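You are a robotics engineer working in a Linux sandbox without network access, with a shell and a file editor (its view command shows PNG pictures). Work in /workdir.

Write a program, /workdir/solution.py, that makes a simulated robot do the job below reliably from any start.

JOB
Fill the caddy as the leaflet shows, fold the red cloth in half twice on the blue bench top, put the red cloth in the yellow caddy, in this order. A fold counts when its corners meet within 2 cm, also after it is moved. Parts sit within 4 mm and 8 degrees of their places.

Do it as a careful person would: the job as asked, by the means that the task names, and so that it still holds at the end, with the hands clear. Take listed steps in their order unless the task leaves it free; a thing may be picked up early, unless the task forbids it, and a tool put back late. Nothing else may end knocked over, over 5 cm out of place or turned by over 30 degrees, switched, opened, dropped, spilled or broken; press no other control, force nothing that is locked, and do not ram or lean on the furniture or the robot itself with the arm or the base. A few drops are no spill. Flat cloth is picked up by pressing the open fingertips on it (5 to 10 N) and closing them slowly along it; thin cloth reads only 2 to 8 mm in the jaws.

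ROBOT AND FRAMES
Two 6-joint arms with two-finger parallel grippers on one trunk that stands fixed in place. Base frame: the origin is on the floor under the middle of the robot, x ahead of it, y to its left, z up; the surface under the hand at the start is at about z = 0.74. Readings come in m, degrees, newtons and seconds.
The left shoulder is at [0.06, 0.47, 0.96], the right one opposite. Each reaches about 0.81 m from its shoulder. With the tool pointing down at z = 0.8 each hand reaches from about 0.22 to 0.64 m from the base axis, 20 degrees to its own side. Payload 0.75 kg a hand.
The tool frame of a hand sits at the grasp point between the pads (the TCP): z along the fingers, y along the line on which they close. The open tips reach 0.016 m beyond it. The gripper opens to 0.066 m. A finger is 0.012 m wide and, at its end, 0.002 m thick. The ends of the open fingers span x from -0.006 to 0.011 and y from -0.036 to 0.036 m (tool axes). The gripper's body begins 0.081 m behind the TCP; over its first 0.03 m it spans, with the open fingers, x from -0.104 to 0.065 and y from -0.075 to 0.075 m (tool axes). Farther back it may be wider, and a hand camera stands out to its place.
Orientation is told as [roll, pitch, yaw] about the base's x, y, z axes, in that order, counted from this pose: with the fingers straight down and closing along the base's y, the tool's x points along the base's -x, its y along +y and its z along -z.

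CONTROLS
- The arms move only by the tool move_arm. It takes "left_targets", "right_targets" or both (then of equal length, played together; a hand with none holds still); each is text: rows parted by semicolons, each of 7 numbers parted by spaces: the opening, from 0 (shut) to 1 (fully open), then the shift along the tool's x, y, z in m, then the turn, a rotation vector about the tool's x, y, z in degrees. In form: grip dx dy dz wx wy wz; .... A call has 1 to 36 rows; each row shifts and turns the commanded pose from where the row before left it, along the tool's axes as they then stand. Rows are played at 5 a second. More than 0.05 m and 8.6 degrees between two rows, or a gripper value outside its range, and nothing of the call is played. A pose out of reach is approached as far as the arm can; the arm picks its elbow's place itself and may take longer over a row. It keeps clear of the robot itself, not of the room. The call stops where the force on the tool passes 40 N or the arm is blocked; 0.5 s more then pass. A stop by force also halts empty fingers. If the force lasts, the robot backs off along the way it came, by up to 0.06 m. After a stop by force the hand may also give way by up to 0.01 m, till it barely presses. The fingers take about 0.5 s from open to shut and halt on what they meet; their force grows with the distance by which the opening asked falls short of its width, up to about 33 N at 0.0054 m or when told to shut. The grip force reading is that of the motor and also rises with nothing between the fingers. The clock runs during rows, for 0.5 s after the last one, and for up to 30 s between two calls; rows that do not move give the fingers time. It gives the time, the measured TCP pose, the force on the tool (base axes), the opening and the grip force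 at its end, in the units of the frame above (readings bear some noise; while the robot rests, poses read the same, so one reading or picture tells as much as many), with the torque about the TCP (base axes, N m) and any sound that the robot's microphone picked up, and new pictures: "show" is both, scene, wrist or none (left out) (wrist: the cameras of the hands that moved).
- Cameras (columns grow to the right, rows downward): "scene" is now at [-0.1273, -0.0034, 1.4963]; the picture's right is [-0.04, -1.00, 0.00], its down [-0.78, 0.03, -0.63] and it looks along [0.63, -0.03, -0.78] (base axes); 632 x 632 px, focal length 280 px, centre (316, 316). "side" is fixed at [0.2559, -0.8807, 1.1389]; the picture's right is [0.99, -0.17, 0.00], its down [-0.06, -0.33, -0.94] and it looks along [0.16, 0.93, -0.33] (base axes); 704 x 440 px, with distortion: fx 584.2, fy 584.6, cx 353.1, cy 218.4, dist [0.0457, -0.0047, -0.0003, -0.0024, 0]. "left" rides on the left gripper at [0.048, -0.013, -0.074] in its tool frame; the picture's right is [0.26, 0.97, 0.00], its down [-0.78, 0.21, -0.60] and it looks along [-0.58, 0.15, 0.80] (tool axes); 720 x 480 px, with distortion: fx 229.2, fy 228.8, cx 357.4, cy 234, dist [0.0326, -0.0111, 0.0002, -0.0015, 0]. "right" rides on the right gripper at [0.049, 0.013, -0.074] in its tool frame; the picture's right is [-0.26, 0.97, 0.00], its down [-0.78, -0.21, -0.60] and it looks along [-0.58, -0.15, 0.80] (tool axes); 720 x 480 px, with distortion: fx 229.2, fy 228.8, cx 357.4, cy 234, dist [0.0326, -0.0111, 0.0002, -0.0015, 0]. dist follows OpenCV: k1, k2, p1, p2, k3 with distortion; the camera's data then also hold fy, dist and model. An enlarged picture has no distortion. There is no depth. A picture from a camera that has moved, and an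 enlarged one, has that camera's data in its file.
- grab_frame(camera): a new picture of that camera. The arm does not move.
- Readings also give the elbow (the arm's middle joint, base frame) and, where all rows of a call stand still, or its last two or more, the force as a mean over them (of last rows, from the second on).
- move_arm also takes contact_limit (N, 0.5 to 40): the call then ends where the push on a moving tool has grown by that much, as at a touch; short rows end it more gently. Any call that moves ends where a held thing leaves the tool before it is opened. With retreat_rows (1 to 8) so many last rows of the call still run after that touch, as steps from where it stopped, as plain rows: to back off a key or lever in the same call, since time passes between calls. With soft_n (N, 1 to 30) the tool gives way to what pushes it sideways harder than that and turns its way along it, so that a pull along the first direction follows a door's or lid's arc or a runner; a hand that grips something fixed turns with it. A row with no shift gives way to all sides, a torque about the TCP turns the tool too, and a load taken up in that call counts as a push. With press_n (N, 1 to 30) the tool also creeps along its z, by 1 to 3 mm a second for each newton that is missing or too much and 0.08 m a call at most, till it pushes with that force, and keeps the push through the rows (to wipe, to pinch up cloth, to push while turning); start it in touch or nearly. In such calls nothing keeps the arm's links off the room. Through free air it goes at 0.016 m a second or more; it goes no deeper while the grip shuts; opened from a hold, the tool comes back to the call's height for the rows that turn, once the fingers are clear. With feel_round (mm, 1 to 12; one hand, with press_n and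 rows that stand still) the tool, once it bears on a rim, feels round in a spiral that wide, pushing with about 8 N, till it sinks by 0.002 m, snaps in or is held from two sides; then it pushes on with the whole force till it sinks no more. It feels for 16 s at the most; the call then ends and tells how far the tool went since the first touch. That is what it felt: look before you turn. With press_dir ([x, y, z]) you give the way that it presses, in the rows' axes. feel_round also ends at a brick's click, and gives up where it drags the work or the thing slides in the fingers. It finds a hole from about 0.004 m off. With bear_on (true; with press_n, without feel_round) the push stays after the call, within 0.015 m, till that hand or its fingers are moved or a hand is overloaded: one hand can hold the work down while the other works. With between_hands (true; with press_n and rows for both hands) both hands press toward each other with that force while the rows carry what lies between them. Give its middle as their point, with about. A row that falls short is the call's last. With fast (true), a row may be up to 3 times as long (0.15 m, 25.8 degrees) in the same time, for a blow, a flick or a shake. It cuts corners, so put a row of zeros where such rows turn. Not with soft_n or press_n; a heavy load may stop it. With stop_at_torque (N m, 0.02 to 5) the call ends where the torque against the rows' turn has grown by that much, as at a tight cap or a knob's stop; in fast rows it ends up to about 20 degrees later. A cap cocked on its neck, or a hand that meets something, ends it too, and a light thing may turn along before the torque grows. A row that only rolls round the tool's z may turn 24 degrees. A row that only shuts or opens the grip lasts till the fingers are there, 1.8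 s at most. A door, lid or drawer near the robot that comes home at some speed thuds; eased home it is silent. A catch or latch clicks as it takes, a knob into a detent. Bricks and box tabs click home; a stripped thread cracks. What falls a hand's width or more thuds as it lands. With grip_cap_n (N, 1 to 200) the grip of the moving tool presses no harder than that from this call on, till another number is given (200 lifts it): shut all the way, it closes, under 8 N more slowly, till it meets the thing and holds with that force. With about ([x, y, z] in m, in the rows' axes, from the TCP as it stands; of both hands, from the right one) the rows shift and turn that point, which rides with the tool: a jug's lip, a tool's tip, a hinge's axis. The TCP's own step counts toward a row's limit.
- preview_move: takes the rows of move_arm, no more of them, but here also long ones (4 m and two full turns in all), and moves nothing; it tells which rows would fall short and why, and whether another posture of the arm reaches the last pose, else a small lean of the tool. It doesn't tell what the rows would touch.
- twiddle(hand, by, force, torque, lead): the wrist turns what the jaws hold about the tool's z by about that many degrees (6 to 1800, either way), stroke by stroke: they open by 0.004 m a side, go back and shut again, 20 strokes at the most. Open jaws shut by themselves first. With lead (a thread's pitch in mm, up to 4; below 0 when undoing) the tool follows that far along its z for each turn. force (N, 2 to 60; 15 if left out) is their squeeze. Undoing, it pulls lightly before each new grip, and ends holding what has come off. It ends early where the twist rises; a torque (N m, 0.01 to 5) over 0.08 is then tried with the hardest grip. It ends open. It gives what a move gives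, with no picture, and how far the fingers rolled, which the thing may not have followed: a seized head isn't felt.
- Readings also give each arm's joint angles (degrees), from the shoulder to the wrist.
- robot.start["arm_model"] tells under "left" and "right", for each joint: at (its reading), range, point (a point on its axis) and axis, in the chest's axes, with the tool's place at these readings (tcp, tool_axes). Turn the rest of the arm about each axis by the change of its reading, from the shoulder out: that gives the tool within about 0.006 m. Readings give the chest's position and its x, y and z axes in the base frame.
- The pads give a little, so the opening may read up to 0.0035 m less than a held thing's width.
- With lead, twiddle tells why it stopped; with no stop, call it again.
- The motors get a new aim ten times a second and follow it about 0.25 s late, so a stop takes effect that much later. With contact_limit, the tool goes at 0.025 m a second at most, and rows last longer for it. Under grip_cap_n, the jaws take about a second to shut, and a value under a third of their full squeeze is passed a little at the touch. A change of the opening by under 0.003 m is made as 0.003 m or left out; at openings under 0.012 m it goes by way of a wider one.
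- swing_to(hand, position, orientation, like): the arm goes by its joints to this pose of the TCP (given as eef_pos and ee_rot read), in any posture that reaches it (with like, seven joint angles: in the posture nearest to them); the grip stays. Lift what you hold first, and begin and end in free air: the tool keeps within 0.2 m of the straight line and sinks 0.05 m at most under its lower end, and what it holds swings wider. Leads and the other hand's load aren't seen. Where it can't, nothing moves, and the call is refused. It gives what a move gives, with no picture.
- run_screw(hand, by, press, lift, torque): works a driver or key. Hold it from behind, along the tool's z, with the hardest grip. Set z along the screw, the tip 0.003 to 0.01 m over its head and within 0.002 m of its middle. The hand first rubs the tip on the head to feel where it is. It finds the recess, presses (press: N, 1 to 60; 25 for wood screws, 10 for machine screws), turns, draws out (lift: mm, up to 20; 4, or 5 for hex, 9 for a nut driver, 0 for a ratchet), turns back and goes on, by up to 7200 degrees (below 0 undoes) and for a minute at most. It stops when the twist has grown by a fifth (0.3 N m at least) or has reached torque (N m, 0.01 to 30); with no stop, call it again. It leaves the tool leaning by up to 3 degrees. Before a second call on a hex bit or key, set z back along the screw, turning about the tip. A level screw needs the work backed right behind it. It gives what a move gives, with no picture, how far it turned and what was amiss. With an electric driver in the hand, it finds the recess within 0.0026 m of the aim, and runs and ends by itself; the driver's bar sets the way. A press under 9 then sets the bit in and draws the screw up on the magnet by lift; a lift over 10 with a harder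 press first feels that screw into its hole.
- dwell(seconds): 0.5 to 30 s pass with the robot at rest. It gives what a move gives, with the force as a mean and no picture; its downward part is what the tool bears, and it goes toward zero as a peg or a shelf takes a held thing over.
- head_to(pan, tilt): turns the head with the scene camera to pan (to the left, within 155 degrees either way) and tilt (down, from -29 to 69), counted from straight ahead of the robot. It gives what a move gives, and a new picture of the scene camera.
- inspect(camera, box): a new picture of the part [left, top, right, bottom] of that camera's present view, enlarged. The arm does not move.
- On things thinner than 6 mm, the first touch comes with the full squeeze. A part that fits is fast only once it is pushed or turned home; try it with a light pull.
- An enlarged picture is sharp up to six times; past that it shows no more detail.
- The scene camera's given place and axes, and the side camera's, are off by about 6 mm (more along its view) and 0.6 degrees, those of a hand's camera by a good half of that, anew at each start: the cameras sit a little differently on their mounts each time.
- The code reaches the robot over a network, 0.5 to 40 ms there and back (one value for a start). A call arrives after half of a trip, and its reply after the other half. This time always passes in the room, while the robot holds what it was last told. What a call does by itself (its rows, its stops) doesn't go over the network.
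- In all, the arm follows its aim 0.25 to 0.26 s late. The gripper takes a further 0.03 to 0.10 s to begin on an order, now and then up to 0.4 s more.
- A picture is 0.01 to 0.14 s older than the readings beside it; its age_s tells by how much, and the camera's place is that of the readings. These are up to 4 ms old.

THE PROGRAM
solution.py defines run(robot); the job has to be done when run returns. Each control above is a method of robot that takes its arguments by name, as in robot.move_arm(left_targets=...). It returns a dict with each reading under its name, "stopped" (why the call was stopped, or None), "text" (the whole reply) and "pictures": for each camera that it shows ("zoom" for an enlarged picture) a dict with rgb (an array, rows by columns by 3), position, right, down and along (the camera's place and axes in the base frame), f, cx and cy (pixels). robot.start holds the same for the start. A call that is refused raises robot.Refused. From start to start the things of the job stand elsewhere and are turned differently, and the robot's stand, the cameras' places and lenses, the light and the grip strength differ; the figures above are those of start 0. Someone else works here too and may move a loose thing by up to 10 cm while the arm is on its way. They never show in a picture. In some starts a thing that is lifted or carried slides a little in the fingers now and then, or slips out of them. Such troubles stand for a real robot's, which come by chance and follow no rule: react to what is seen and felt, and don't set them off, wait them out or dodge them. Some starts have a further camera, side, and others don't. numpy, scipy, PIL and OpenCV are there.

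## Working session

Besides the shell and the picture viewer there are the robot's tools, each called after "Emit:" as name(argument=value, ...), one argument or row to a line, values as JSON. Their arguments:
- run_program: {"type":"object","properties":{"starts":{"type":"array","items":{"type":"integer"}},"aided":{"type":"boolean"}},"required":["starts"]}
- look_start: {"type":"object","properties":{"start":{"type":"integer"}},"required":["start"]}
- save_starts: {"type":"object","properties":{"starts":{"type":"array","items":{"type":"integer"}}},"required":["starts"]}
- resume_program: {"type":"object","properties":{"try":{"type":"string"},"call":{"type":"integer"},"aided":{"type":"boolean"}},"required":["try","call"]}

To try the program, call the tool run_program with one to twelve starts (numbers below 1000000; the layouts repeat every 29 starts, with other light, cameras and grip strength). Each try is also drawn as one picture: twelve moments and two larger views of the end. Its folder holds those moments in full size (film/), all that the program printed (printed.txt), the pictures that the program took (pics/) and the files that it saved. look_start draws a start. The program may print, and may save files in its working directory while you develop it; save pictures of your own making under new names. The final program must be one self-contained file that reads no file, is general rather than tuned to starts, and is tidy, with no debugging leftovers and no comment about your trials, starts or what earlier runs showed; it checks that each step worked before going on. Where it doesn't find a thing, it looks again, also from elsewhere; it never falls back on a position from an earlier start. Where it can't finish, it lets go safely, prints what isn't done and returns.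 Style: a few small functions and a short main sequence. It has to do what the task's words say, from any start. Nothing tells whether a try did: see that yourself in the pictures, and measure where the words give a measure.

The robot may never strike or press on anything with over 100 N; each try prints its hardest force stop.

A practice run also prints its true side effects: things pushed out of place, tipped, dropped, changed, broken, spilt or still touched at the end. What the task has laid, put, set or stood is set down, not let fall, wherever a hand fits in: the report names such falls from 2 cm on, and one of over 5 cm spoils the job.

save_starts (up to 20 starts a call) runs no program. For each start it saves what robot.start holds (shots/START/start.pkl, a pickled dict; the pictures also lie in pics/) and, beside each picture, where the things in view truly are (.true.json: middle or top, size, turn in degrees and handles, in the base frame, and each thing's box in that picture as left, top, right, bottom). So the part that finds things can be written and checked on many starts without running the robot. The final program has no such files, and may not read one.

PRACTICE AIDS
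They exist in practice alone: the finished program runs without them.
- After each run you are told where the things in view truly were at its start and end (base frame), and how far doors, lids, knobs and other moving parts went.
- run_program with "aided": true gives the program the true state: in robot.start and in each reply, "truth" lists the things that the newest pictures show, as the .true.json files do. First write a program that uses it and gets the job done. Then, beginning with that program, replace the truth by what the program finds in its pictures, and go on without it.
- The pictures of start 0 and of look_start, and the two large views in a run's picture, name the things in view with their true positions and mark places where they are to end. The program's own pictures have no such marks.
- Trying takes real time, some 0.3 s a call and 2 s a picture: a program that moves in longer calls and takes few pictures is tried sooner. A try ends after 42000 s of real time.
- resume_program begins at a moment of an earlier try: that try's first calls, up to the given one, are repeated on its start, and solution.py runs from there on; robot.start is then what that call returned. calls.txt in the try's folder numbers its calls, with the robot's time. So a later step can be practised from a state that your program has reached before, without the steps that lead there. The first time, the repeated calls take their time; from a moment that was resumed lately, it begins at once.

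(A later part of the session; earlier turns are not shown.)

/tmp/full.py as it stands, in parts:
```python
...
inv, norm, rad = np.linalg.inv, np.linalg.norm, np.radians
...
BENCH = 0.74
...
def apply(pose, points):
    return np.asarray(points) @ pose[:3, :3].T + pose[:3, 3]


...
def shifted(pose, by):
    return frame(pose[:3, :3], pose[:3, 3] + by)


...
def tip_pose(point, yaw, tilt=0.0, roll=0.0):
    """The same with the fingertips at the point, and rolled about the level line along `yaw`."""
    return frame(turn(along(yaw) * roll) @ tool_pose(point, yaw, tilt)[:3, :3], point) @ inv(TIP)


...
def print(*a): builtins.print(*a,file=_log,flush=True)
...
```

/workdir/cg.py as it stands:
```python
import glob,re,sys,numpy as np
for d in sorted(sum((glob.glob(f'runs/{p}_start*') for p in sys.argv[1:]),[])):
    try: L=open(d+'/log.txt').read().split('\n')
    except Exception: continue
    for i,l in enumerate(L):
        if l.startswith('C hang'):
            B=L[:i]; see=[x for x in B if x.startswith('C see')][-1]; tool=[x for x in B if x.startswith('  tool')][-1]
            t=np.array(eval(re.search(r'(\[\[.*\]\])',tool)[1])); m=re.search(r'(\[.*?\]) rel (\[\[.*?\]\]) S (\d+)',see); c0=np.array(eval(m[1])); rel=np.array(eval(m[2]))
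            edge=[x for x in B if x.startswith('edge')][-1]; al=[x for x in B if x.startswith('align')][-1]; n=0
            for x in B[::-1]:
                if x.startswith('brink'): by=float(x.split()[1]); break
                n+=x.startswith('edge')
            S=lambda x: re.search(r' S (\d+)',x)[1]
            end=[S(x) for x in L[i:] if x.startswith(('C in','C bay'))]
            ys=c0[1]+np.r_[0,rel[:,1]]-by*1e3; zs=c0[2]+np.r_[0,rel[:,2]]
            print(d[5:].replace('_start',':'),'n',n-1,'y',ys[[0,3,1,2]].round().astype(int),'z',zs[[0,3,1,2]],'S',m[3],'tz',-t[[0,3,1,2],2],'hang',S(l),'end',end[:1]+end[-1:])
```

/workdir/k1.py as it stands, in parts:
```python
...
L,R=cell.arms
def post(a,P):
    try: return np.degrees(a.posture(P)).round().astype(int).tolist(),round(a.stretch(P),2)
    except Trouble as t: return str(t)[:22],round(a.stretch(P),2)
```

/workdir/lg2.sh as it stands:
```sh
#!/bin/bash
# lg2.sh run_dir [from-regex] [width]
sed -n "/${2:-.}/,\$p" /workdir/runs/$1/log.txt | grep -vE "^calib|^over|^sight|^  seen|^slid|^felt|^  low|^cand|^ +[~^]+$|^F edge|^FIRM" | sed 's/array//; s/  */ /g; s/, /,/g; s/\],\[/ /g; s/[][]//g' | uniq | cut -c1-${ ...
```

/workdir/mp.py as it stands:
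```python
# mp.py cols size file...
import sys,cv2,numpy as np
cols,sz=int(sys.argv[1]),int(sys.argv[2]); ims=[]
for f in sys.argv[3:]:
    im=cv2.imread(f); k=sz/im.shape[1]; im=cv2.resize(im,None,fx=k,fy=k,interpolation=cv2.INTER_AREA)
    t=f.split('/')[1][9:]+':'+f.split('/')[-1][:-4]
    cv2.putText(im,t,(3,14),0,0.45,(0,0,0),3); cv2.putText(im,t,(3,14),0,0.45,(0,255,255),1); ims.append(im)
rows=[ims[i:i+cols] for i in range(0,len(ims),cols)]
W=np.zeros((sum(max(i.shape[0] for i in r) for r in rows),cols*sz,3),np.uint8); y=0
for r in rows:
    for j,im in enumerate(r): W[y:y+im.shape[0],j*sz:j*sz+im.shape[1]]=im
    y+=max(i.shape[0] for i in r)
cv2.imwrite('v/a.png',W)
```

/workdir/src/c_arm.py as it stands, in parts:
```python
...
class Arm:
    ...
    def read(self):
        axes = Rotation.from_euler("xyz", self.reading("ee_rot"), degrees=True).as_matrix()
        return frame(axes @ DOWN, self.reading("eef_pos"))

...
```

```bash
cd /workdir && for d in runs/103_* runs/110_*; do python3 - $d <<'E'
import sys,re
d=sys.argv[1]; L=open(d+'/log.txt').read().split('\n')
i=[k for k,l in enumerate(L) if l.startswith('SAVE laid')]
if i:
    i=i[0]; b=[l for l in L[:i] if l.startswith('C bay')][-1]; e=[l for l in L[i:] if l.startswith('C bay')]
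    f=lambda l: re.search(r' S (\d+)',l)[1]+' '+l.split("'inF', ")[1].replace(' ','')
    g=[re.search(r'\[(.*?)\] \[(.*?)\]',l) for l in L[i:] if l.startswith('haul ')]
    print(d[5:].replace('_start',':'),f(b),'->',f(e[-1]) if e else '',[(int(float(m[1].split()[0])*1e3),int(float(m[1].split()[1])*1e3)) for m in g][:4])
E
done; python3 cg.py 110
```

```text
103:13 14 [-89,88],[[73,-58],[50,118],[-90,92],[-76,-61]]) -> 16 [-89,90],[[49,118],[-91,94],[-77,-61],[71,-57]]) [(-37, 122), (-83, -122), (-37, -122)]
103:19 39 [-71,82],[[80,-75],[55,100],[-79,97],[-58,-57]]) -> 33 [-73,78],[[-79,96],[-62,-58],[79,-81],[57,98]]) [(-37, 122), (-128, 2), (-43, 122), (-43, -122)]
103:20 21 [-81,109],[[68,-50],[53,110],[-77,116],[-77,-62]]) -> 27 [-81,110],[[-75,121],[-68,-62],[77,-41],[50,113]]) [(-37, 122), (-83, 122), (-43, 122)]
103:21 16 [-88,88],[[69,-61],[45,83],[-94,93],[-82,-73]]) -> 15 [-88,87],[[-81,-77],[70,-63],[43,86],[-95,90]]) [(-37, 122)]
103:22 9 [-78,87],[[75,-69],[57,88],[-80,90],[-77,-78]]) -> 8 [-78,87],[[-75,-79],[77,-69],[57,89],[-80,88]]) [(-83, 122), (-43, 122), (-43, 122)]
103:23 12 [-91,96],[[76,-47],[40,119],[-92,101],[-65,-59]]) -> 12 [-95,95],[[74,-46],[37,120],[-96,100],[-67,-59]]) [(-37, 122)]
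103:24 16 [-77,80],[[86,-67],[66,107],[-77,85],[-62,-60]]) -> 16 [-76,78],[[-61,-61],[86,-69],[67,107],[-76,82]]) [(-83, 122), (-128, 2), (-43, 122)]
103:26 28 [-76,90],[[68,-71],[46,103],[-77,91],[-63,-75]]) -> 28 [-75,89],[[69,-72],[48,103],[-78,90],[-63,-75]]) [(-83, 122)]
103:28 8 [-84,84],[[82,-57],[36,108],[-86,85],[-69,-75]]) -> 7 [-82,78],[[-85,78],[-64,-81],[87,-61],[48,111]]) [(-37, 122), (-128, -3), (-43, 122), (-43, 122)]
103:5 10 [-88,97],[[60,-68],[55,115],[-89,100],[-98,-49]]) -> 13 [-85,98],[[63,-67],[58,118],[-85,102],[-95,-55]]) [(-83, 122), (-42, -122)]
110:0 13 [-75,75],[[81,-79],[48,100],[-78,83],[-58,-68]]) -> 14 [-78,82],[[45,107],[-81,90],[-62,-60],[78,-72]]) [(-37, -122), (-128, 54)]
110:1 18 [-93,86],[[72,-57],[47,114],[-96,93],[-69,-67]]) -> 24 [-85,82],[[-88,89],[-62,-71],[79,-63],[54,112]]) [(-37, 122), (-128, 57), (-43, 122), (-43, 122)]
110:10 16 [-93,82],[[73,-58],[45,114],[-94,88],[-74,-70]]) -> 13 [-94,88],[[46,122],[-95,94],[-74,-65],[73,-53]]) [(-37, -122), (-128, 58)]
110:11 14 [-73,79],[[86,-73],[72,102],[-70,86],[-52,-82]]) -> 13 [-72,79],[[-52,-82],[89,-74],[72,105],[-70,86]]) [(-37, 122), (-37, -122)]
110:19 10 [-75,75],[[84,-78],[69,104],[-75,79],[-62,-72]]) -> 14 [-75,73],[[-73,79],[-67,-73],[81,-84],[70,101]]) [(-37, 122), (-128, 2), (-43, 122), (-43, -122)]
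110:20 13 [-88,85],[[82,-56],[56,114],[-91,89],[-68,-77]]) -> 14 [-89,85],[[-93,89],[-73,-77],[80,-59],[54,115]]) [(-37, 122), (-83, 122), (-43, 122)]
110:26 16 [-80,83],[[83,-62],[62,102],[-81,88],[-58,-65]]) -> 17 [-80,83],[[83,-64],[62,102],[-81,88],[-59,-65]]) [(-83, 122)]
110:28 14 [-82,83],[[80,-67],[60,111],[-82,87],[-67,-75]]) -> 15 [-79,84],[[-80,88],[-67,-77],[82,-68],[64,113]]) [(-37, 122), (-43, 122), (-43, 122), (-43, 122)]
110:3 26 [-74,80],[[87,-60],[56,118],[-79,85],[-60,-80]]) -> 25 [-75,82],[[-59,-78],[88,-59],[58,121],[-78,88]]) [(-37, 122), (-128, -74)]
110:6 22 [-83,78],[[77,-78],[65,89],[-87,82],[-76,-88]]) -> 21 [-82,82],[[-75,-82],[79,-74],[67,93],[-85,86]]) [(-37, 122), (-128, -74)]
110:8 15 [-91,86],[[86,-53],[49,117],[-95,87],[-66,-59]]) ->  [(-37, 122), (-128, -77), (-43, -122), (-43, -122)]
110:9 12 [-81,78],[[78,-73],[62,100],[-84,81],[-62,-84]]) -> 11 [-83,78],[[-85,82],[-67,-84],[75,-75],[61,102]]) [(-37, 122), (-43, 122), (-43, 122)]
110:0 n 1 y [19 12 13 23] z [10  4 -8 -8] S 19 tz [29 25 22 33] hang 13 end ['13', '14']
110:1 n 5 y [27 19 15 29] z [ 5  3 -1 -3] S 15 tz [52 46 42 54] hang 19 end ['18', '24']
110:10 n 3 y [22 18 20 28] z [ 5  4 -8 -8] S 16 tz [45 40 37 46] hang 12 end ['16', '13']
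110:11 n 1 y [24 20 16 26] z [ 8  5 -4 -7] S 15 tz [33 29 26 32] hang 15 end ['14', '13']
110:19 n 1 y [29 24 19 27] z [  3   1  -9 -12] S 16 tz [34 31 22 29] hang 14 end ['10', '14']
110:20 n 1 y [27 22 18 29] z [  4   3  -9 -10] S 16 tz [41 34 27 36] hang 16 end ['13', '14']
110:26 n 3 y [25 20 12 24] z [ 4  3 -1 -3] S 14 tz [39 34 30 38] hang 15 end ['16', '17']
110:28 n 1 y [31 26 18 29] z [  2   1  -8 -10] S 16 tz [46 42 35 43] hang 15 end ['14', '15']
110:3 n 1 y [32 23 18 29] z [  3   1  -9 -11] S 21 tz [46 45 17 48] hang 31 end ['26', '25']
110:6 n 2 y [26 19  8 21] z [-1  0 -3 -7] S 22 tz [34 33 27 37] hang 23 end ['22', '21']
110:8 n 1 y [35 32 21 30] z [-1 -1 -3 -4] S 16 tz [45 46 27 42] hang 20 end ['15', '15']
110:9 n 1 y [23 19  8 18] z [ -2  -3  -7 -13] S 16 tz [37 31 21 28] hang 18 end ['12', '11']
```

```bash
cd /workdir && cat cg.py; for d in runs/103_* runs/110_*; do echo ${d#runs/} $(grep -A12 "SAVE turned" -A200 $d/log.txt | grep -E "^  tool" | head -2 | sed 's/ //g' | tr '\n' ' ') $(grep "^C hang" $d/log.txt | grep -o "S [0-9]*"); done
```

```text
import glob,re,sys,numpy as np
for d in sorted(sum((glob.glob(f'runs/{p}_start*') for p in sys.argv[1:]),[])):
    try: L=open(d+'/log.txt').read().split('\n')
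    except Exception: continue
    for i,l in enumerate(L):
        if l.startswith('C hang'):
            B=L[:i]; see=[x for x in B if x.startswith('C see')][-1]; tool=[x for x in B if x.startswith('  tool')][-1]
            t=np.array(eval(re.search(r'(\[\[.*\]\])',tool)[1])); m=re.search(r'(\[.*?\]) rel (\[\[.*?\]\]) S (\d+)',see); c0=np.array(eval(m[1])); rel=np.array(eval(m[2]))
            edge=[x for x in B if x.startswith('edge')][-1]; al=[x for x in B if x.startswith('align')][-1]; n=0
            for x in B[::-1]:
                if x.startswith('brink'): by=float(x.split()[1]); break
                n+=x.startswith('edge')
            S=lambda x: re.search(r' S (\d+)',x)[1]
            end=[S(x) for x in L[i:] if x.startswith(('C in','C bay'))]
            ys=c0[1]+np.r_[0,rel[:,1]]-by*1e3; zs=c0[2]+np.r_[0,rel[:,2]]
            print(d[5:].replace('_start',':'),'n',n-1,'y',ys[[0,3,1,2]].round().astype(int),'z',zs[[0,3,1,2]],'S',m[3],'tz',-t[[0,3,1,2],2],'hang',S(l),'end',end[:1]+end[-1:])
103_start10
103_start13 tool[[10,-1,-40],[10,6,-36],[8,5,-43],[11,0,-41]]0.004130.0 tool[[8,1,-42],[9,8,-37],[5,7,-45],[9,2,-41]]0.004129.3 S 9
103_start19 tool[[5,0,-19],[-14,1,-9],[-3,3,-36],[18,1,-26]]0.004428.4 tool[[5,-4,-20],[-13,0,-10],[-1,-1,-37],[19,2,-25]]0.003928.1 S 35
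103_start20 tool[[9,-5,-54],[1,0,-22],[-1,0,-28],[11,-3,-51]]0.004820.7 tool[[5,-12,-55],[-3,-3,-23],[-5,-3,-28],[7,-6,-51]]0.004419.6 S 34
103_start21 tool[[10,-2,-43],[15,4,-29],[3,2,-32],[11,1,-36]]0.004232.6 tool[[12,-4,-43],[15,3,-30],[5,1,-32],[12,0,-36]]0.003833.1 S 15
103_start22 tool[[0,-6,-30],[9,0,-25],[0,-2,-28],[4,-4,-26]]0.004230.0 tool[[-1,-8,-29],[8,-3,-25],[-1,-5,-27],[3,-7,-25]]0.004130.3 S 11
103_start23 tool[[-3,-11,-48],[0,-3,-35],[-5,-4,-43],[-3,-7,-42]]0.004423.0 tool[[-5,-14,-50],[-3,-6,-38],[-6,-8,-45],[-5,-11,-44]]0.003623.3 S 15
103_start24 tool[[10,-8,-31],[21,-1,-24],[9,-5,-27],[13,-6,-26]]0.004232.7 tool[[14,-9,-35],[24,-3,-27],[12,-5,-30],[16,-6,-28]]0.003933.0 S 14
103_start26 tool[[9,-4,-44],[9,4,-37],[-9,2,-32],[15,4,-39]]0.004823.2 tool[[8,-5,-46],[7,3,-39],[-10,1,-33],[14,1,-41]]0.004223.5 S 25
103_start28 tool[[6,0,-48],[9,7,-37],[3,7,-46],[3,5,-46]]0.004421.9 tool[[8,1,-47],[9,8,-37],[3,7,-46],[3,5,-45]]0.003922.1 S 13
103_start5 tool[[22,0,-42],[23,4,-32],[18,1,-39],[26,1,-43]]0.004824.5 tool[[23,-5,-43],[22,2,-32],[17,-1,-39],[24,-1,-43]]0.004125.1 S 13
103_start8
110_start0 tool[[10,-6,-29],[15,1,-22],[8,-3,-33],[16,-4,-25]]0.004232.9 tool[[13,-6,-29],[16,-1,-23],[10,-4,-34],[19,-6,-26]]0.004233.0 S 13
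110_start1 tool[[10,1,-52],[23,9,-42],[12,9,-54],[15,6,-46]]0.004132.9 tool[[5,2,-49],[20,12,-41],[8,11,-51],[11,6,-43]]0.004132.8 S 19
110_start10 tool[[16,-5,-45],[16,5,-37],[13,4,-46],[18,0,-40]]0.004523.2 tool[[12,-7,-47],[11,3,-40],[9,2,-50],[14,-3,-41]]0.003921.0 S 12
110_start11 tool[[6,-2,-33],[14,3,-26],[2,1,-32],[11,-1,-29]]0.00432.9 tool[[6,-3,-30],[14,1,-24],[0,0,-30],[10,-2,-26]]0.00433.1 S 15
110_start19 tool[[8,-4,-34],[10,3,-22],[6,1,-29],[10,0,-31]]0.004427.7 tool[[7,-7,-36],[10,-1,-23],[6,-3,-31],[9,-4,-32]]0.004228.4 S 14
110_start20 tool[[10,-4,-41],[13,3,-27],[6,-1,-36],[11,-1,-34]]0.004331.3 tool[[7,-7,-43],[9,-1,-28],[1,-4,-38],[7,-5,-36]]0.003931.7 S 16
110_start26 tool[[6,-3,-39],[17,4,-30],[6,2,-38],[8,-1,-34]]0.004523.1 tool[[6,-3,-40],[17,4,-32],[6,0,-38],[8,-2,-34]]0.004223.0 S 15
110_start28 tool[[11,0,-46],[18,8,-35],[10,7,-43],[15,5,-42]]0.004821.7 tool[[12,2,-45],[19,8,-32],[11,6,-42],[16,5,-41]]0.004121.9 S 15
110_start3 tool[[12,2,-46],[26,9,-17],[17,2,-48],[23,0,-45]]0.004625.3 tool[[10,2,-45],[24,8,-18],[15,3,-47],[20,2,-45]]0.004124.9 S 31
110_start6 tool[[3,-1,-34],[24,5,-27],[13,5,-37],[11,2,-33]]0.004628.5 tool[[4,-5,-34],[25,1,-26],[13,0,-36],[12,-2,-31]]0.004128.1 S 23
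110_start8 tool[[-1,-3,-45],[4,3,-27],[4,3,-42],[3,-3,-46]]0.00433.5 tool[[-6,-5,-45],[0,3,-28],[-1,2,-41],[-1,-4,-45]]0.00432.9 S 20
110_start9 tool[[10,-6,-37],[19,1,-21],[10,0,-28],[11,-2,-31]]0.004423.8 tool[[11,-8,-39],[21,-3,-25],[12,-5,-31],[14,-6,-34]]0.004123.9 S 18
```

```bash
cd /workdir && ./lg2.sh 110_start3 'SAVE turned' 200 | head -34; grep -n "swing_to\|inspect" runs/110_start3/calls.txt | tail -3; ls runs/110_start3/pics | grep png | tail -42 | head -16 | tr '\n' ' '
```

```text
SAVE turned 627.9
C see 628.9 336,538,7 rel -8,-12,-6 -11,-1,-5 -6,-10,-3 S 16 pairs 12 11 0.774 0.28 
brink 0.7168
off l t 641.6 0.368 0.744 0.739  0.3 -0.8 2. 0.8 -0.3 -0.2 F -2.8,-9.5,4.6 gap 0.0 18.9
C see 647.2 336,538,7 rel -8,-12,-6 -11,-1,-5 -6,-10,-3 S 16 pairs 12 11 0.774 0.28 
edge  -13.9 -212.5 8.3 0.187
C see 662.8 349,749,3 rel -11,-14,-12 -12,-3,-14 -8,-9,-2 S 21 pairs 12 11 0.775 0.27 
edge -0.5 2.2 0.8 0.187
align -4,0,0
under l t 670.7 0.381 0.739 0.735  1. 0.3 -1. -0.2 0.2 -0.1 F -4.7,-8.3,7.1 gap 0.0659 0.1
shut l t 673.7 0.372 0.737 0.758  1.9 -3.1 0.9 -0.8 -0. -0.1 F 5.7,7.9,-4.2 gap 0.0046 25.3
F shut -2,-10,33 -8,-19,34 3,-35,12 -6,-13,34 d -3,10 S 33 0.0046
 tool 12,2,-46 26,9,-17 17,2,-48 23,0,-45 0.0046 25.3
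C hang 677.9 443,622,264 rel -3,-14,-28 -5,-2,1 -7,-7,-1 S 31 pairs 10 31 1.005 0.12 
 tool 10,2,-45 24,8,-18 15,3,-47 20,2,-45 0.0041 24.9
C over 685.5 395,-193,237 rel 2,-27,-18 -7,0,-5 -9,-6,-2 S 33 pairs 11 31 0.977 0.13 ('inF',101,-140 206,-129 98,-132 36,-207 182,-221)
laid l t 690.0  0.32 -0.088 0.774  4.5 -0.4 2. -0.7 -0.2 -0.2 F 5.4,-12.8,4.2 gap 0.0051 24.9
C laid 690.0 310,-93,52 rel -5,-12,-26 -10,1,3 -11,-4,1 S 32 pairs 12 32 0.795 0.24 ('inF',19,-32 159,-157 130,19 15,-27 14,-175)
C in 697.3 288,-77,27 rel 0,-15,-21 -9,-1,-4 -7,-7,-3 S 26 pairs 10 24 0.781 0.26 ('inF',0,-17 161,-158 130,20 -5,-12 14,-177)
C see 698.6 288,-77,27 rel 0,-15,-21 -9,-1,-4 -7,-7,-3 S 26 pairs 10 24 0.781 0.26 
C bay 698.6 288,-77,27 rel 0,-15,-21 -9,-1,-4 -7,-7,-3 S 26 pairs 10 24 0.781 0.26 ('inF',-74,80 87,-60 56,118 -79,85 -60,-80)
SAVE laid 699.4
haul 0.34 20 -0.037 0.122 0.029 0. 0.  0.534 -0.263 125
wall r t 711.7  0.345 -0.04 0.766 -2.6 -1.6 -3.4 -0.4 -0. 0.7 F -4.0,-6.2,4.0 gap 0.0038 24.8
hauled r t 724.1  0.458 -0.366 0.773  2.4 -2.1 3.7 -0. 0. -2.8 F -10.0,-4.5,-1.7 gap 0.007 24.5
caddy  0.563 -0.293 108.0 off plan  29. -30. -17. seen  2. -0. -1. -2,-1,0,0 -1,-1,0,0 -2,0,0,0 -2,0,0,0 0,-1,0,0 -1,-1,0,0 -1,-1,0,0
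haul 0.12 6 -0.128 -0.074 0.032 -90. 30.  0.534 -0.263 125
wall r t 740.5  0.671 -0.393 0.772 -3.2 1. -0.6 0. -0.1 0.1 F -8.8,-0.6,2.9 gap 0.0038 25.0
hauled r t 744.0  0.67 -0.332 0.774  2.2 -7.3 2. 0.2 0.6 -1.7 F 21.8,2.4,-9.1 gap 0.0041 24.9
caddy  0.542 -0.26  121.0 off plan  9. 3. -4. seen  1. -1. -1. -1,0,0,0 -1,-1,0,0 -1,0,0,0 -1,1,0,0 0,0,0,0 0,1,0,0 1,0,0,0
SAVE put_away 753.1
seated purple 1. ((1.1,0.3,0.5),-165,0)
seated blue 1. (( 1.6,-0.9,0.5),61,0)
seated green 1. (( 1.1,-0. ,0.5),-2,0)
654:654 754.3 s inspect
656:656 755.8 s inspect
657:657 756.5 s swing_to
581_zoom.png 583_zoom.png 585_zoom.png 587_scene.png 588_zoom.png 591_left.png 601_scene.png 602_zoom.png 603_scene.png 604_zoom.png 619_scene.png 620_zoom.png 623_left.png 632_scene.png 633_zoom.png 637_zoom.png 
```

```bash
cd /workdir && python3 mp.py 3 520 runs/110_start3/pics/{620_zoom,633_zoom,637_zoom}.png; ls runs/110_start3/pics | grep png | tail -27 | head -10 | tr '\n' ' '
```

```text
637_zoom.png 643_zoom.png 645_zoom.png 646_scene.png 647_zoom.png 649_zoom.png 651_zoom.png 655_zoom.png 656_scene.png 657_zoom.png 
```

View /workdir/v/a.png

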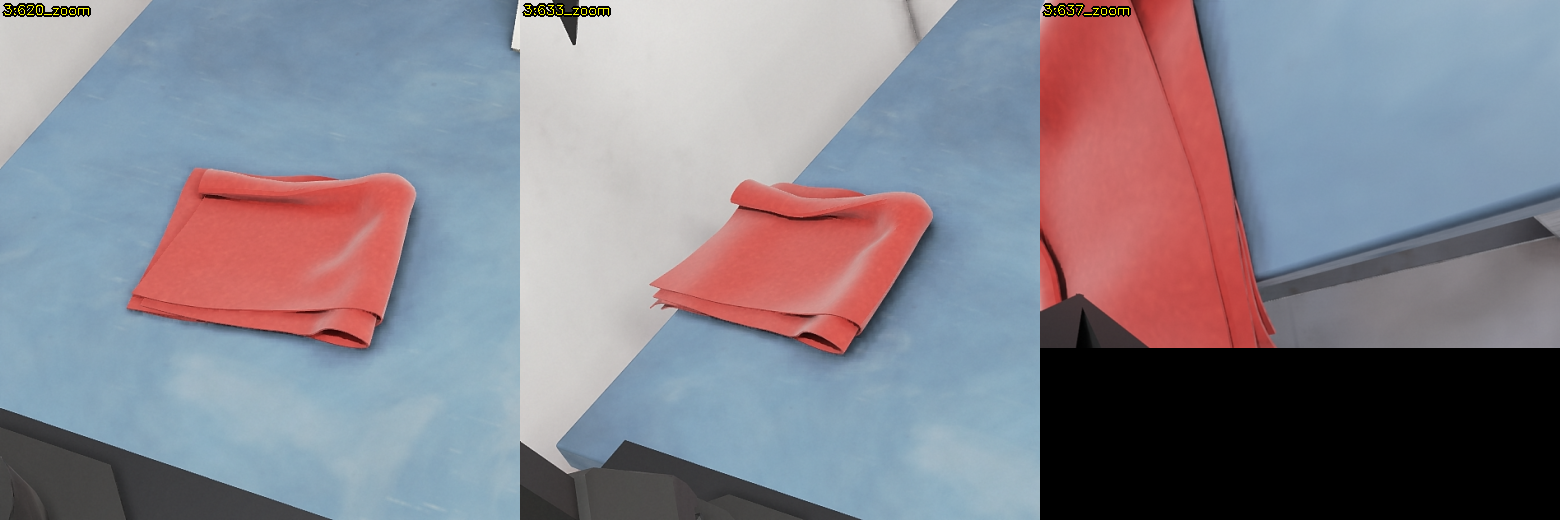

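```bash
cd /workdir && cat k1.py; cat t50.py; cat src/j3.py
```

```text
import pickle,types,os
os.chdir('/tmp')
exec(''.join(open(f'/workdir/src/{n}.py').read() for n in 'a_base b_view b_item c_arm d_fill e_haul'.split()))
np.set_printoptions(precision=3,suppress=True,linewidth=170)
cell=Cell(types.SimpleNamespace(start=pickle.load(open('/workdir/shots/23/start.pkl','rb'))))
L,R=cell.arms
def post(a,P):
    try: return np.degrees(a.posture(P)).round().astype(int).tolist(),round(a.stretch(P),2)
    except Trouble as t: return str(t)[:22],round(a.stretch(P),2)
import sys,pickle,types
src=''.join(open(f'/workdir/src/{n}.py').read() for n in 'a_base b_view b_item c_arm d_fill e_haul f_fold'.split())
exec(src)
np.set_printoptions(precision=3,suppress=True,linewidth=170)
def unpack(d):
    v=View.__new__(View); v.rgb=cv2.imdecode(d['rgb'],1).astype(np.float32); v.pose=v.told=d['pose']; v.focal=d['focal']; v.centre=d['centre']; v.dist=d['dist']; return v
def loads(f):
    f=open(f,'rb')
    while True:
        try: yield pickle.load(f)
        except EOFError: return
if __name__=='__main__':
  for s in sys.argv[1:]:
    for d in loads(f'runs/{s}/pinch.pkl'):
        c=Cloth(unpack(d['before'])); print(s,c.corners[:,:2].tolist())
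        for near,far,side in ((0,3,1),(1,2,-1)):
            outward,farward=c.leftward*side,unit(c.corners[far]-c.corners[near])
            p=c.corners[[near,far]].mean(0)-outward*.036
            print(side,(c.rim(p,farward)-p)@farward,(c.rim(p,-farward)-p)@farward)
        cv2.imwrite('v/a.png',c.view.rgb[...,::-1])
# pinch window
def fill(cell): pass
SETS=[(.7,.019),(.85,.019),(.85,.010),(.7,.010),(1,.019),(.85,.031)]
def sides(cell):
    c=own(cell); return mm([norm(c[0]-c[3]),norm(c[1]-c[2])])
def spread_out(cell,arms,start,end):
    cell.play({arm: [(shifted(arm.loaded(arm.aim, -UP * 6), UP * 0.0002 * (i % 2)), x) for i, x in enumerate(np.linspace(start, end, 12))] for arm in arms})
    for arm in arms: rise(arm)
def fold(cell):
    rng=np.random.default_rng(int(abs(cell.robot.start['pictures']['scene']['position'][0])*1e6))
    order=rng.permutation(6)
    for i in order:
        cloth=see_cloth(cell); op,inset=SETS[i]; before=sides(cell)
        if max(before)<290: break
        poses={}; rs=[]
        for arm,near,far,side in ((cell.left,0,3,1),(cell.right,1,2,-1)):
            outward=cloth.leftward*side; way=unit(cloth.corners[near]-cloth.corners[far])
            p=(cloth.corners[near]+cloth.corners[far])/2-outward*.025
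            p=(cloth.rim(p,way)+cloth.rim(p,-way))/2
            r=rng.choice([.006,.006,-.005]); rs.append(r)
            p=p-way*side*r
            p=cloth.rim(p-outward*.005,outward)-outward*inset-UP*.001
            poses[arm]=pinch_pose(arm,p,heading(-outward),33)
        if any(p is None for p in poses.values()): print('reach'); break
        for arm,pose in poses.items(): hover(arm,pose,cloth)
        cell.cloth=cloth; light={}
        for arm,pose in poses.items():
            arm.jaws(op,grip_cap_n=200); light[arm]=arm.press(pose,8)
        A=ab(cell,poses); n=int(round((op-.18)/.065))
        cell.play({arm: [(shifted(arm.aim, -UP * 0.0002 * (i % 2)), x) for i, x in enumerate(np.linspace(op-.065, 0.18, n))] for arm in poses})
        cell.play({arm: [(light[arm], 0.18), (shifted(light[arm], UP * 0.0005), 0.18)] for arm in poses})
        clench(cell, poses); C=ab(cell,poses)
        for j,a in enumerate(poses):
            print('W',op,mm(inset),mm(rs[j]),a.side[0],f't{np.degrees(np.arccos(-poses[a][2,2])):.0f}',before[j],*mm(A[j]-C[j]),f"g{a.reading('finger_gap')*1e4:.0f}")
        spread_out(cell,cell.arms,0,1)
        cell.scene(); s=sides(cell); again=[a for a,x in zip(cell.arms,s) if x<292]
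        if again:
            for arm in again: arm.jaws(.4); arm.cell.play({arm:[(arm.press(poses[arm],4),.4)]})
            spread_out(cell,again,.4,1); cell.scene()
        print('S',mm(C.sum(1)),s,sides(cell))
    raise KeyError('END')
```

```bash
cd /workdir && cat > t60.py <<'E'
exec(open('/workdir/k1.py').read())
print(np.degrees(L.limits).round().tolist())
for by in (.53,.58,.63,.73,.78):
  for roll in (-57,-65,-72,-80):
    out=[]
    for yaw,x in ((45,.375),(35,.375),(45,.41)):
        P=tip_pose((x,by+.013,BENCH),rad(yaw),0,rad(roll))
        Q=shifted(P,np.array([-.052,.04,-.04])); T=tip_pose((x,by-.025,BENCH),rad(yaw),0,rad(roll))
        low=min(apply(T,[(a,b,-.081) for a in (-.104,.065) for b in (-.075,.075)]).tolist(),key=lambda p:p[2] if p[1]<by else 9)
        out+=[post(L,P),post(L,Q)[0]]
    print(by,roll,*out[:4],np.round(low,3))
E
python3 t60.py
```

```text
[[-175.0, 175.0], [-104.0, 70.0], [2.0, 178.0], [-175.0, 175.0], [-105.0, 126.0], [-175.0, 175.0]]
0.53 -57 ([-47, 39, 133, 83, 58, -81], np.float64(0.3)) [-61, 48, 129, 72, 58, -86] ([-46, 40, 126, 71, 60, -75], np.float64(0.32)) [-58, 49, 123, 62, 61, -81] [0.337 0.489 0.856]
0.53 -65 ([-50, 45, 130, 83, 65, -85], np.float64(0.31)) [-63, 53, 125, 71, 65, -89] ([-49, 46, 124, 72, 68, -79], np.float64(0.34)) [-61, 54, 119, 61, 68, -83] [0.326 0.501 0.849]
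0.53 -72 ([-52, 50, 128, 82, 72, -88], np.float64(0.32)) [-65, 58, 122, 70, 72, -90] ([-51, 51, 121, 72, 74, -82], np.float64(0.35)) [-62, 59, 115, 61, 75, -84] [0.317 0.51  0.841]
0.53 -80 ([-53, 56, 124, 82, 80, -90], np.float64(0.33)) [-67, 64, 117, 69, 80, -91] ([-52, 57, 117, 72, 82, -84], np.float64(0.37)) [-64, 64, 111, 61, 82, -86] [0.307 0.519 0.831]
0.58 -57 ([-53, 41, 125, 73, 60, -74], np.float64(0.33)) [-65, 49, 120, 64, 61, -78] ([-52, 43, 118, 63, 64, -69], np.float64(0.36)) [-63, 50, 114, 55, 65, -74] [0.337 0.539 0.856]
0.58 -65 ([-56, 46, 122, 74, 68, -78], np.float64(0.34)) [-67, 54, 116, 64, 69, -80] ([-54, 48, 115, 64, 72, -73], np.float64(0.37)) [-65, 56, 109, 55, 73, -76] [0.326 0.551 0.849]
0.58 -72 ([-58, 51, 119, 75, 74, -80], np.float64(0.35)) [-69, 59, 112, 64, 76, -82] ([-56, 52, 112, 65, 78, -75], np.float64(0.39)) [-66, 60, 105, 56, 80, -78] [0.317 0.56  0.841]
0.58 -80 ([-59, 57, 116, 75, 82, -83], np.float64(0.37)) [-70, 65, 108, 64, 83, -83] ([-57, 58, 108, 67, 85, -77], np.float64(0.4)) [-67, 66, 101, 57, 87, -79] [0.307 0.569 0.831]
0.63 -57 ([-58, 43, 116, 65, 64, -67], np.float64(0.37)) [-68, 51, 110, 58, 66, -71] ([-57, 46, 108, 57, 69, -64], np.float64(0.4)) [-66, 53, 103, 49, 71, -69] [0.337 0.589 0.856]
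0.63 -65 ([-60, 48, 113, 67, 71, -71], np.float64(0.38)) [-70, 56, 106, 59, 74, -73] ([-58, 51, 105, 59, 76, -67], np.float64(0.41)) [-68, 58, 98, 51, 79, -70] [0.326 0.601 0.849]
0.63 -72 ([-62, 53, 110, 69, 78, -73], np.float64(0.39)) [-72, 61, 102, 60, 80, -75] ([-60, 55, 102, 61, 83, -69], np.float64(0.43)) [-69, 63, 94, 52, 85, -71] [0.317 0.61  0.841]
0.63 -80 ([-63, 58, 106, 70, 85, -75], np.float64(0.41)) the left arm has no po ([-61, 60, 98, 62, 90, -71], np.float64(0.44)) the left arm has no po [0.307 0.619 0.831]
0.73 -57 ([-65, 51, 93, 55, 74, -55], np.float64(0.46)) [-73, 59, 85, 49, 78, -58] ([-63, 55, 85, 48, 81, -55], np.float64(0.48)) [-71, 63, 76, 43, 85, -58] [0.337 0.689 0.856]
0.73 -65 ([-67, 56, 90, 59, 81, -58], np.float64(0.47)) [-74, 65, 80, 52, 85, -60] ([-65, 59, 81, 52, 88, -56], np.float64(0.5)) the left arm has no po [0.326 0.701 0.849]
0.73 -72 ([-68, 60, 87, 61, 87, -60], np.float64(0.48)) the left arm has no po ([-66, 64, 77, 55, 94, -57], np.float64(0.51)) the left arm has no po [0.317 0.71  0.841]
0.73 -80 ([-69, 65, 83, 65, 94, -61], np.float64(0.49)) the left arm has no po ('the left arm has no po', np.float64(0.52)) the left arm has no po [0.307 0.719 0.831]
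0.78 -57 ([-67, 57, 80, 52, 80, -50], np.float64(0.5)) [-74, 66, 69, 47, 85, -52] ([-66, 61, 70, 46, 88, -49], np.float64(0.53)) the left arm has no po [0.337 0.739 0.856]
0.78 -65 ([-69, 62, 76, 56, 87, -51], np.float64(0.51)) the left arm has no po ('the left arm has no po', np.float64(0.54)) the left arm has no po [0.326 0.751 0.849]
0.78 -72 ([-70, 66, 72, 60, 92, -52], np.float64(0.52)) the left arm has no po ('the left arm has no po', np.float64(0.55)) the left arm has no po [0.317 0.76  0.841]
0.78 -80 ('the left arm has no po', np.float64(0.54)) the left arm has no po ('the left arm has no po', np.float64(0.57)) the left arm has no po [0.307 0.769 0.831]
```

```bash
cd /workdir && for d in runs/110_*; do echo ${d#runs/110_start} $(grep -E "^edge|^brink|^slid " $d/log.txt | sed -E 's/^slid l t [0-9.]+ \[[^]]*\] \[ *([^ ]+) +([^ ]+) .*/(\2)/; s/^brink.*/|/; s/^edge \[ *([^ ]+) +([^ ]+) +([^ ]+) *\].*/\1,\2,\3/' | tr '\n' ' '); done; grep -n "def say" -A5 src/x_dev.py
```

```text
0 (5.4) | 29.7,-372.6,-0.1 (-1.3) 5.5,-5.2,-0.8 (-2.4) -5.2,-3.7,0.9 (1.4) | -10.8,-211.9,7.5 (-2.5) 0.2,-0.8,-0.2
1 (2.8) | 34.7,-367.8,-3. (0.1) 2.3,-2.8,-0.9 (0.5) | -10.5,-210.8,6.1 (-5.3) -5.4,-5.2,0.2 (-1.7) -8.1,-5.1,0.6 (-0.6) -5.7,-4.6,0.5 (-2.) -10.4,-7.3,0.4 (-1.9) -4.4,-3.7,-0.3
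10 | 25.2,-369.6,0.4 (-3.3) -2.4,-5.5,-0.8 (-1.5) -0.3,-4.,-0.9 (0.3) -1.9,-2.8,-0.6 (1.9) | -8.6,-206.2,6.7 (-4.3) -8.9,-6.,1.2 (-2.2) -11.,-5.3,0.5 (0.7) -7.8,-3.1,1.3
11 | 23.8,-356.,-0.1 (-0.5) -2.9,-4.3,-1.1 (-0.4) 1.,-0.7,-1.4 (1.5) | -17.8,-198.5,10.2 (-2.9) -4.1,-1.6,0.2
19 | 33.7,-266.9,-0.9 (-1.9) 2.2,-1.,-0.7 (-1.4) | -10.1,-208.1,9.8 (-2.) -5.3,2.7,1.3
20 | 24.6,-336.3,-3.2 (-1.7) -4.1,-12.2,-1.4 (0.2) -5.2,1.6,-0.1 (3.3) | -12.8,-195.7,7. (-0.4) -3.5,1.9,1.1
26 (3.7) | 25.4,-352.2,1. (0.5) -0.5,-1.7,-0.4 (-0.1) | -13.7,-207.8,7.7 (-5.3) -10.,-7.9,1.2 (-1.5) -4.6,-4.8,0.4 (-1.3) -5.7,-3.2,-0.4
28 | 31.9,-255.8,-0.3 (-1.9) -0.9,-2.3,0.6 (-3.1) | 2.2,-210.2,4.6 (-2.4) -6.8,1.3,1.3
3 | 28.5,-353.,-0.8 (-2.4) -3.3,-7.5,-0.5 (-0.6) -0.8,-2.5,-0.6 (0.7) | -13.9,-212.5,8.3 (-2.1) -0.5,2.2,0.8
6 | 39.3,-173.9,0.3 (-4.3) 5.,-0.1,-0.3 (-0.4) | -12.7,-200.1,5.2 (-3.8) -1.8,5.1,0. (1.6) -6.1,-2.,1.2
8 (4.4) | 28.3,-413.,-0.4 (-1.2) -0.7,-2.4,-0.3 (-0.2) | -12.,-196.6,-0.7 (-2.1) -5.3,-0.1,0.5
9 | 31.8,-276.,0. (-3.) -6.9,-4.1,-1.8 (-0.8) -7.5,-4.2,-1.7 (-0.7) 2.,-4.8,-3.1 (0.4) 2.1,-0.3,-2.6 (-0.7) | -3.9,-199.2,6.9 (-3.4) 1.,0.4,-0.2
21:def say(arm,tag='',goal=None):
22-    H=arm.hand()
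23-    print(tag,arm.side[0],'t',arm.cell.reply['time_s'],H[:3,3],'' if goal is None else (gap(goal,H)*U).round(1),'F',arm.reading('force'),'gap',arm.reading('finger_gap'),arm.reading('gripper_force'))
24-def to_scene(cell):
25-    t=TRUTH['yellow caddy']; return cell.caddy@inv(frame(turn(UP*rad(t['yaw'])),(*t['centre'][:2],BENCH)))
26-def cloth_old(cell,tag='',pic=True):
```

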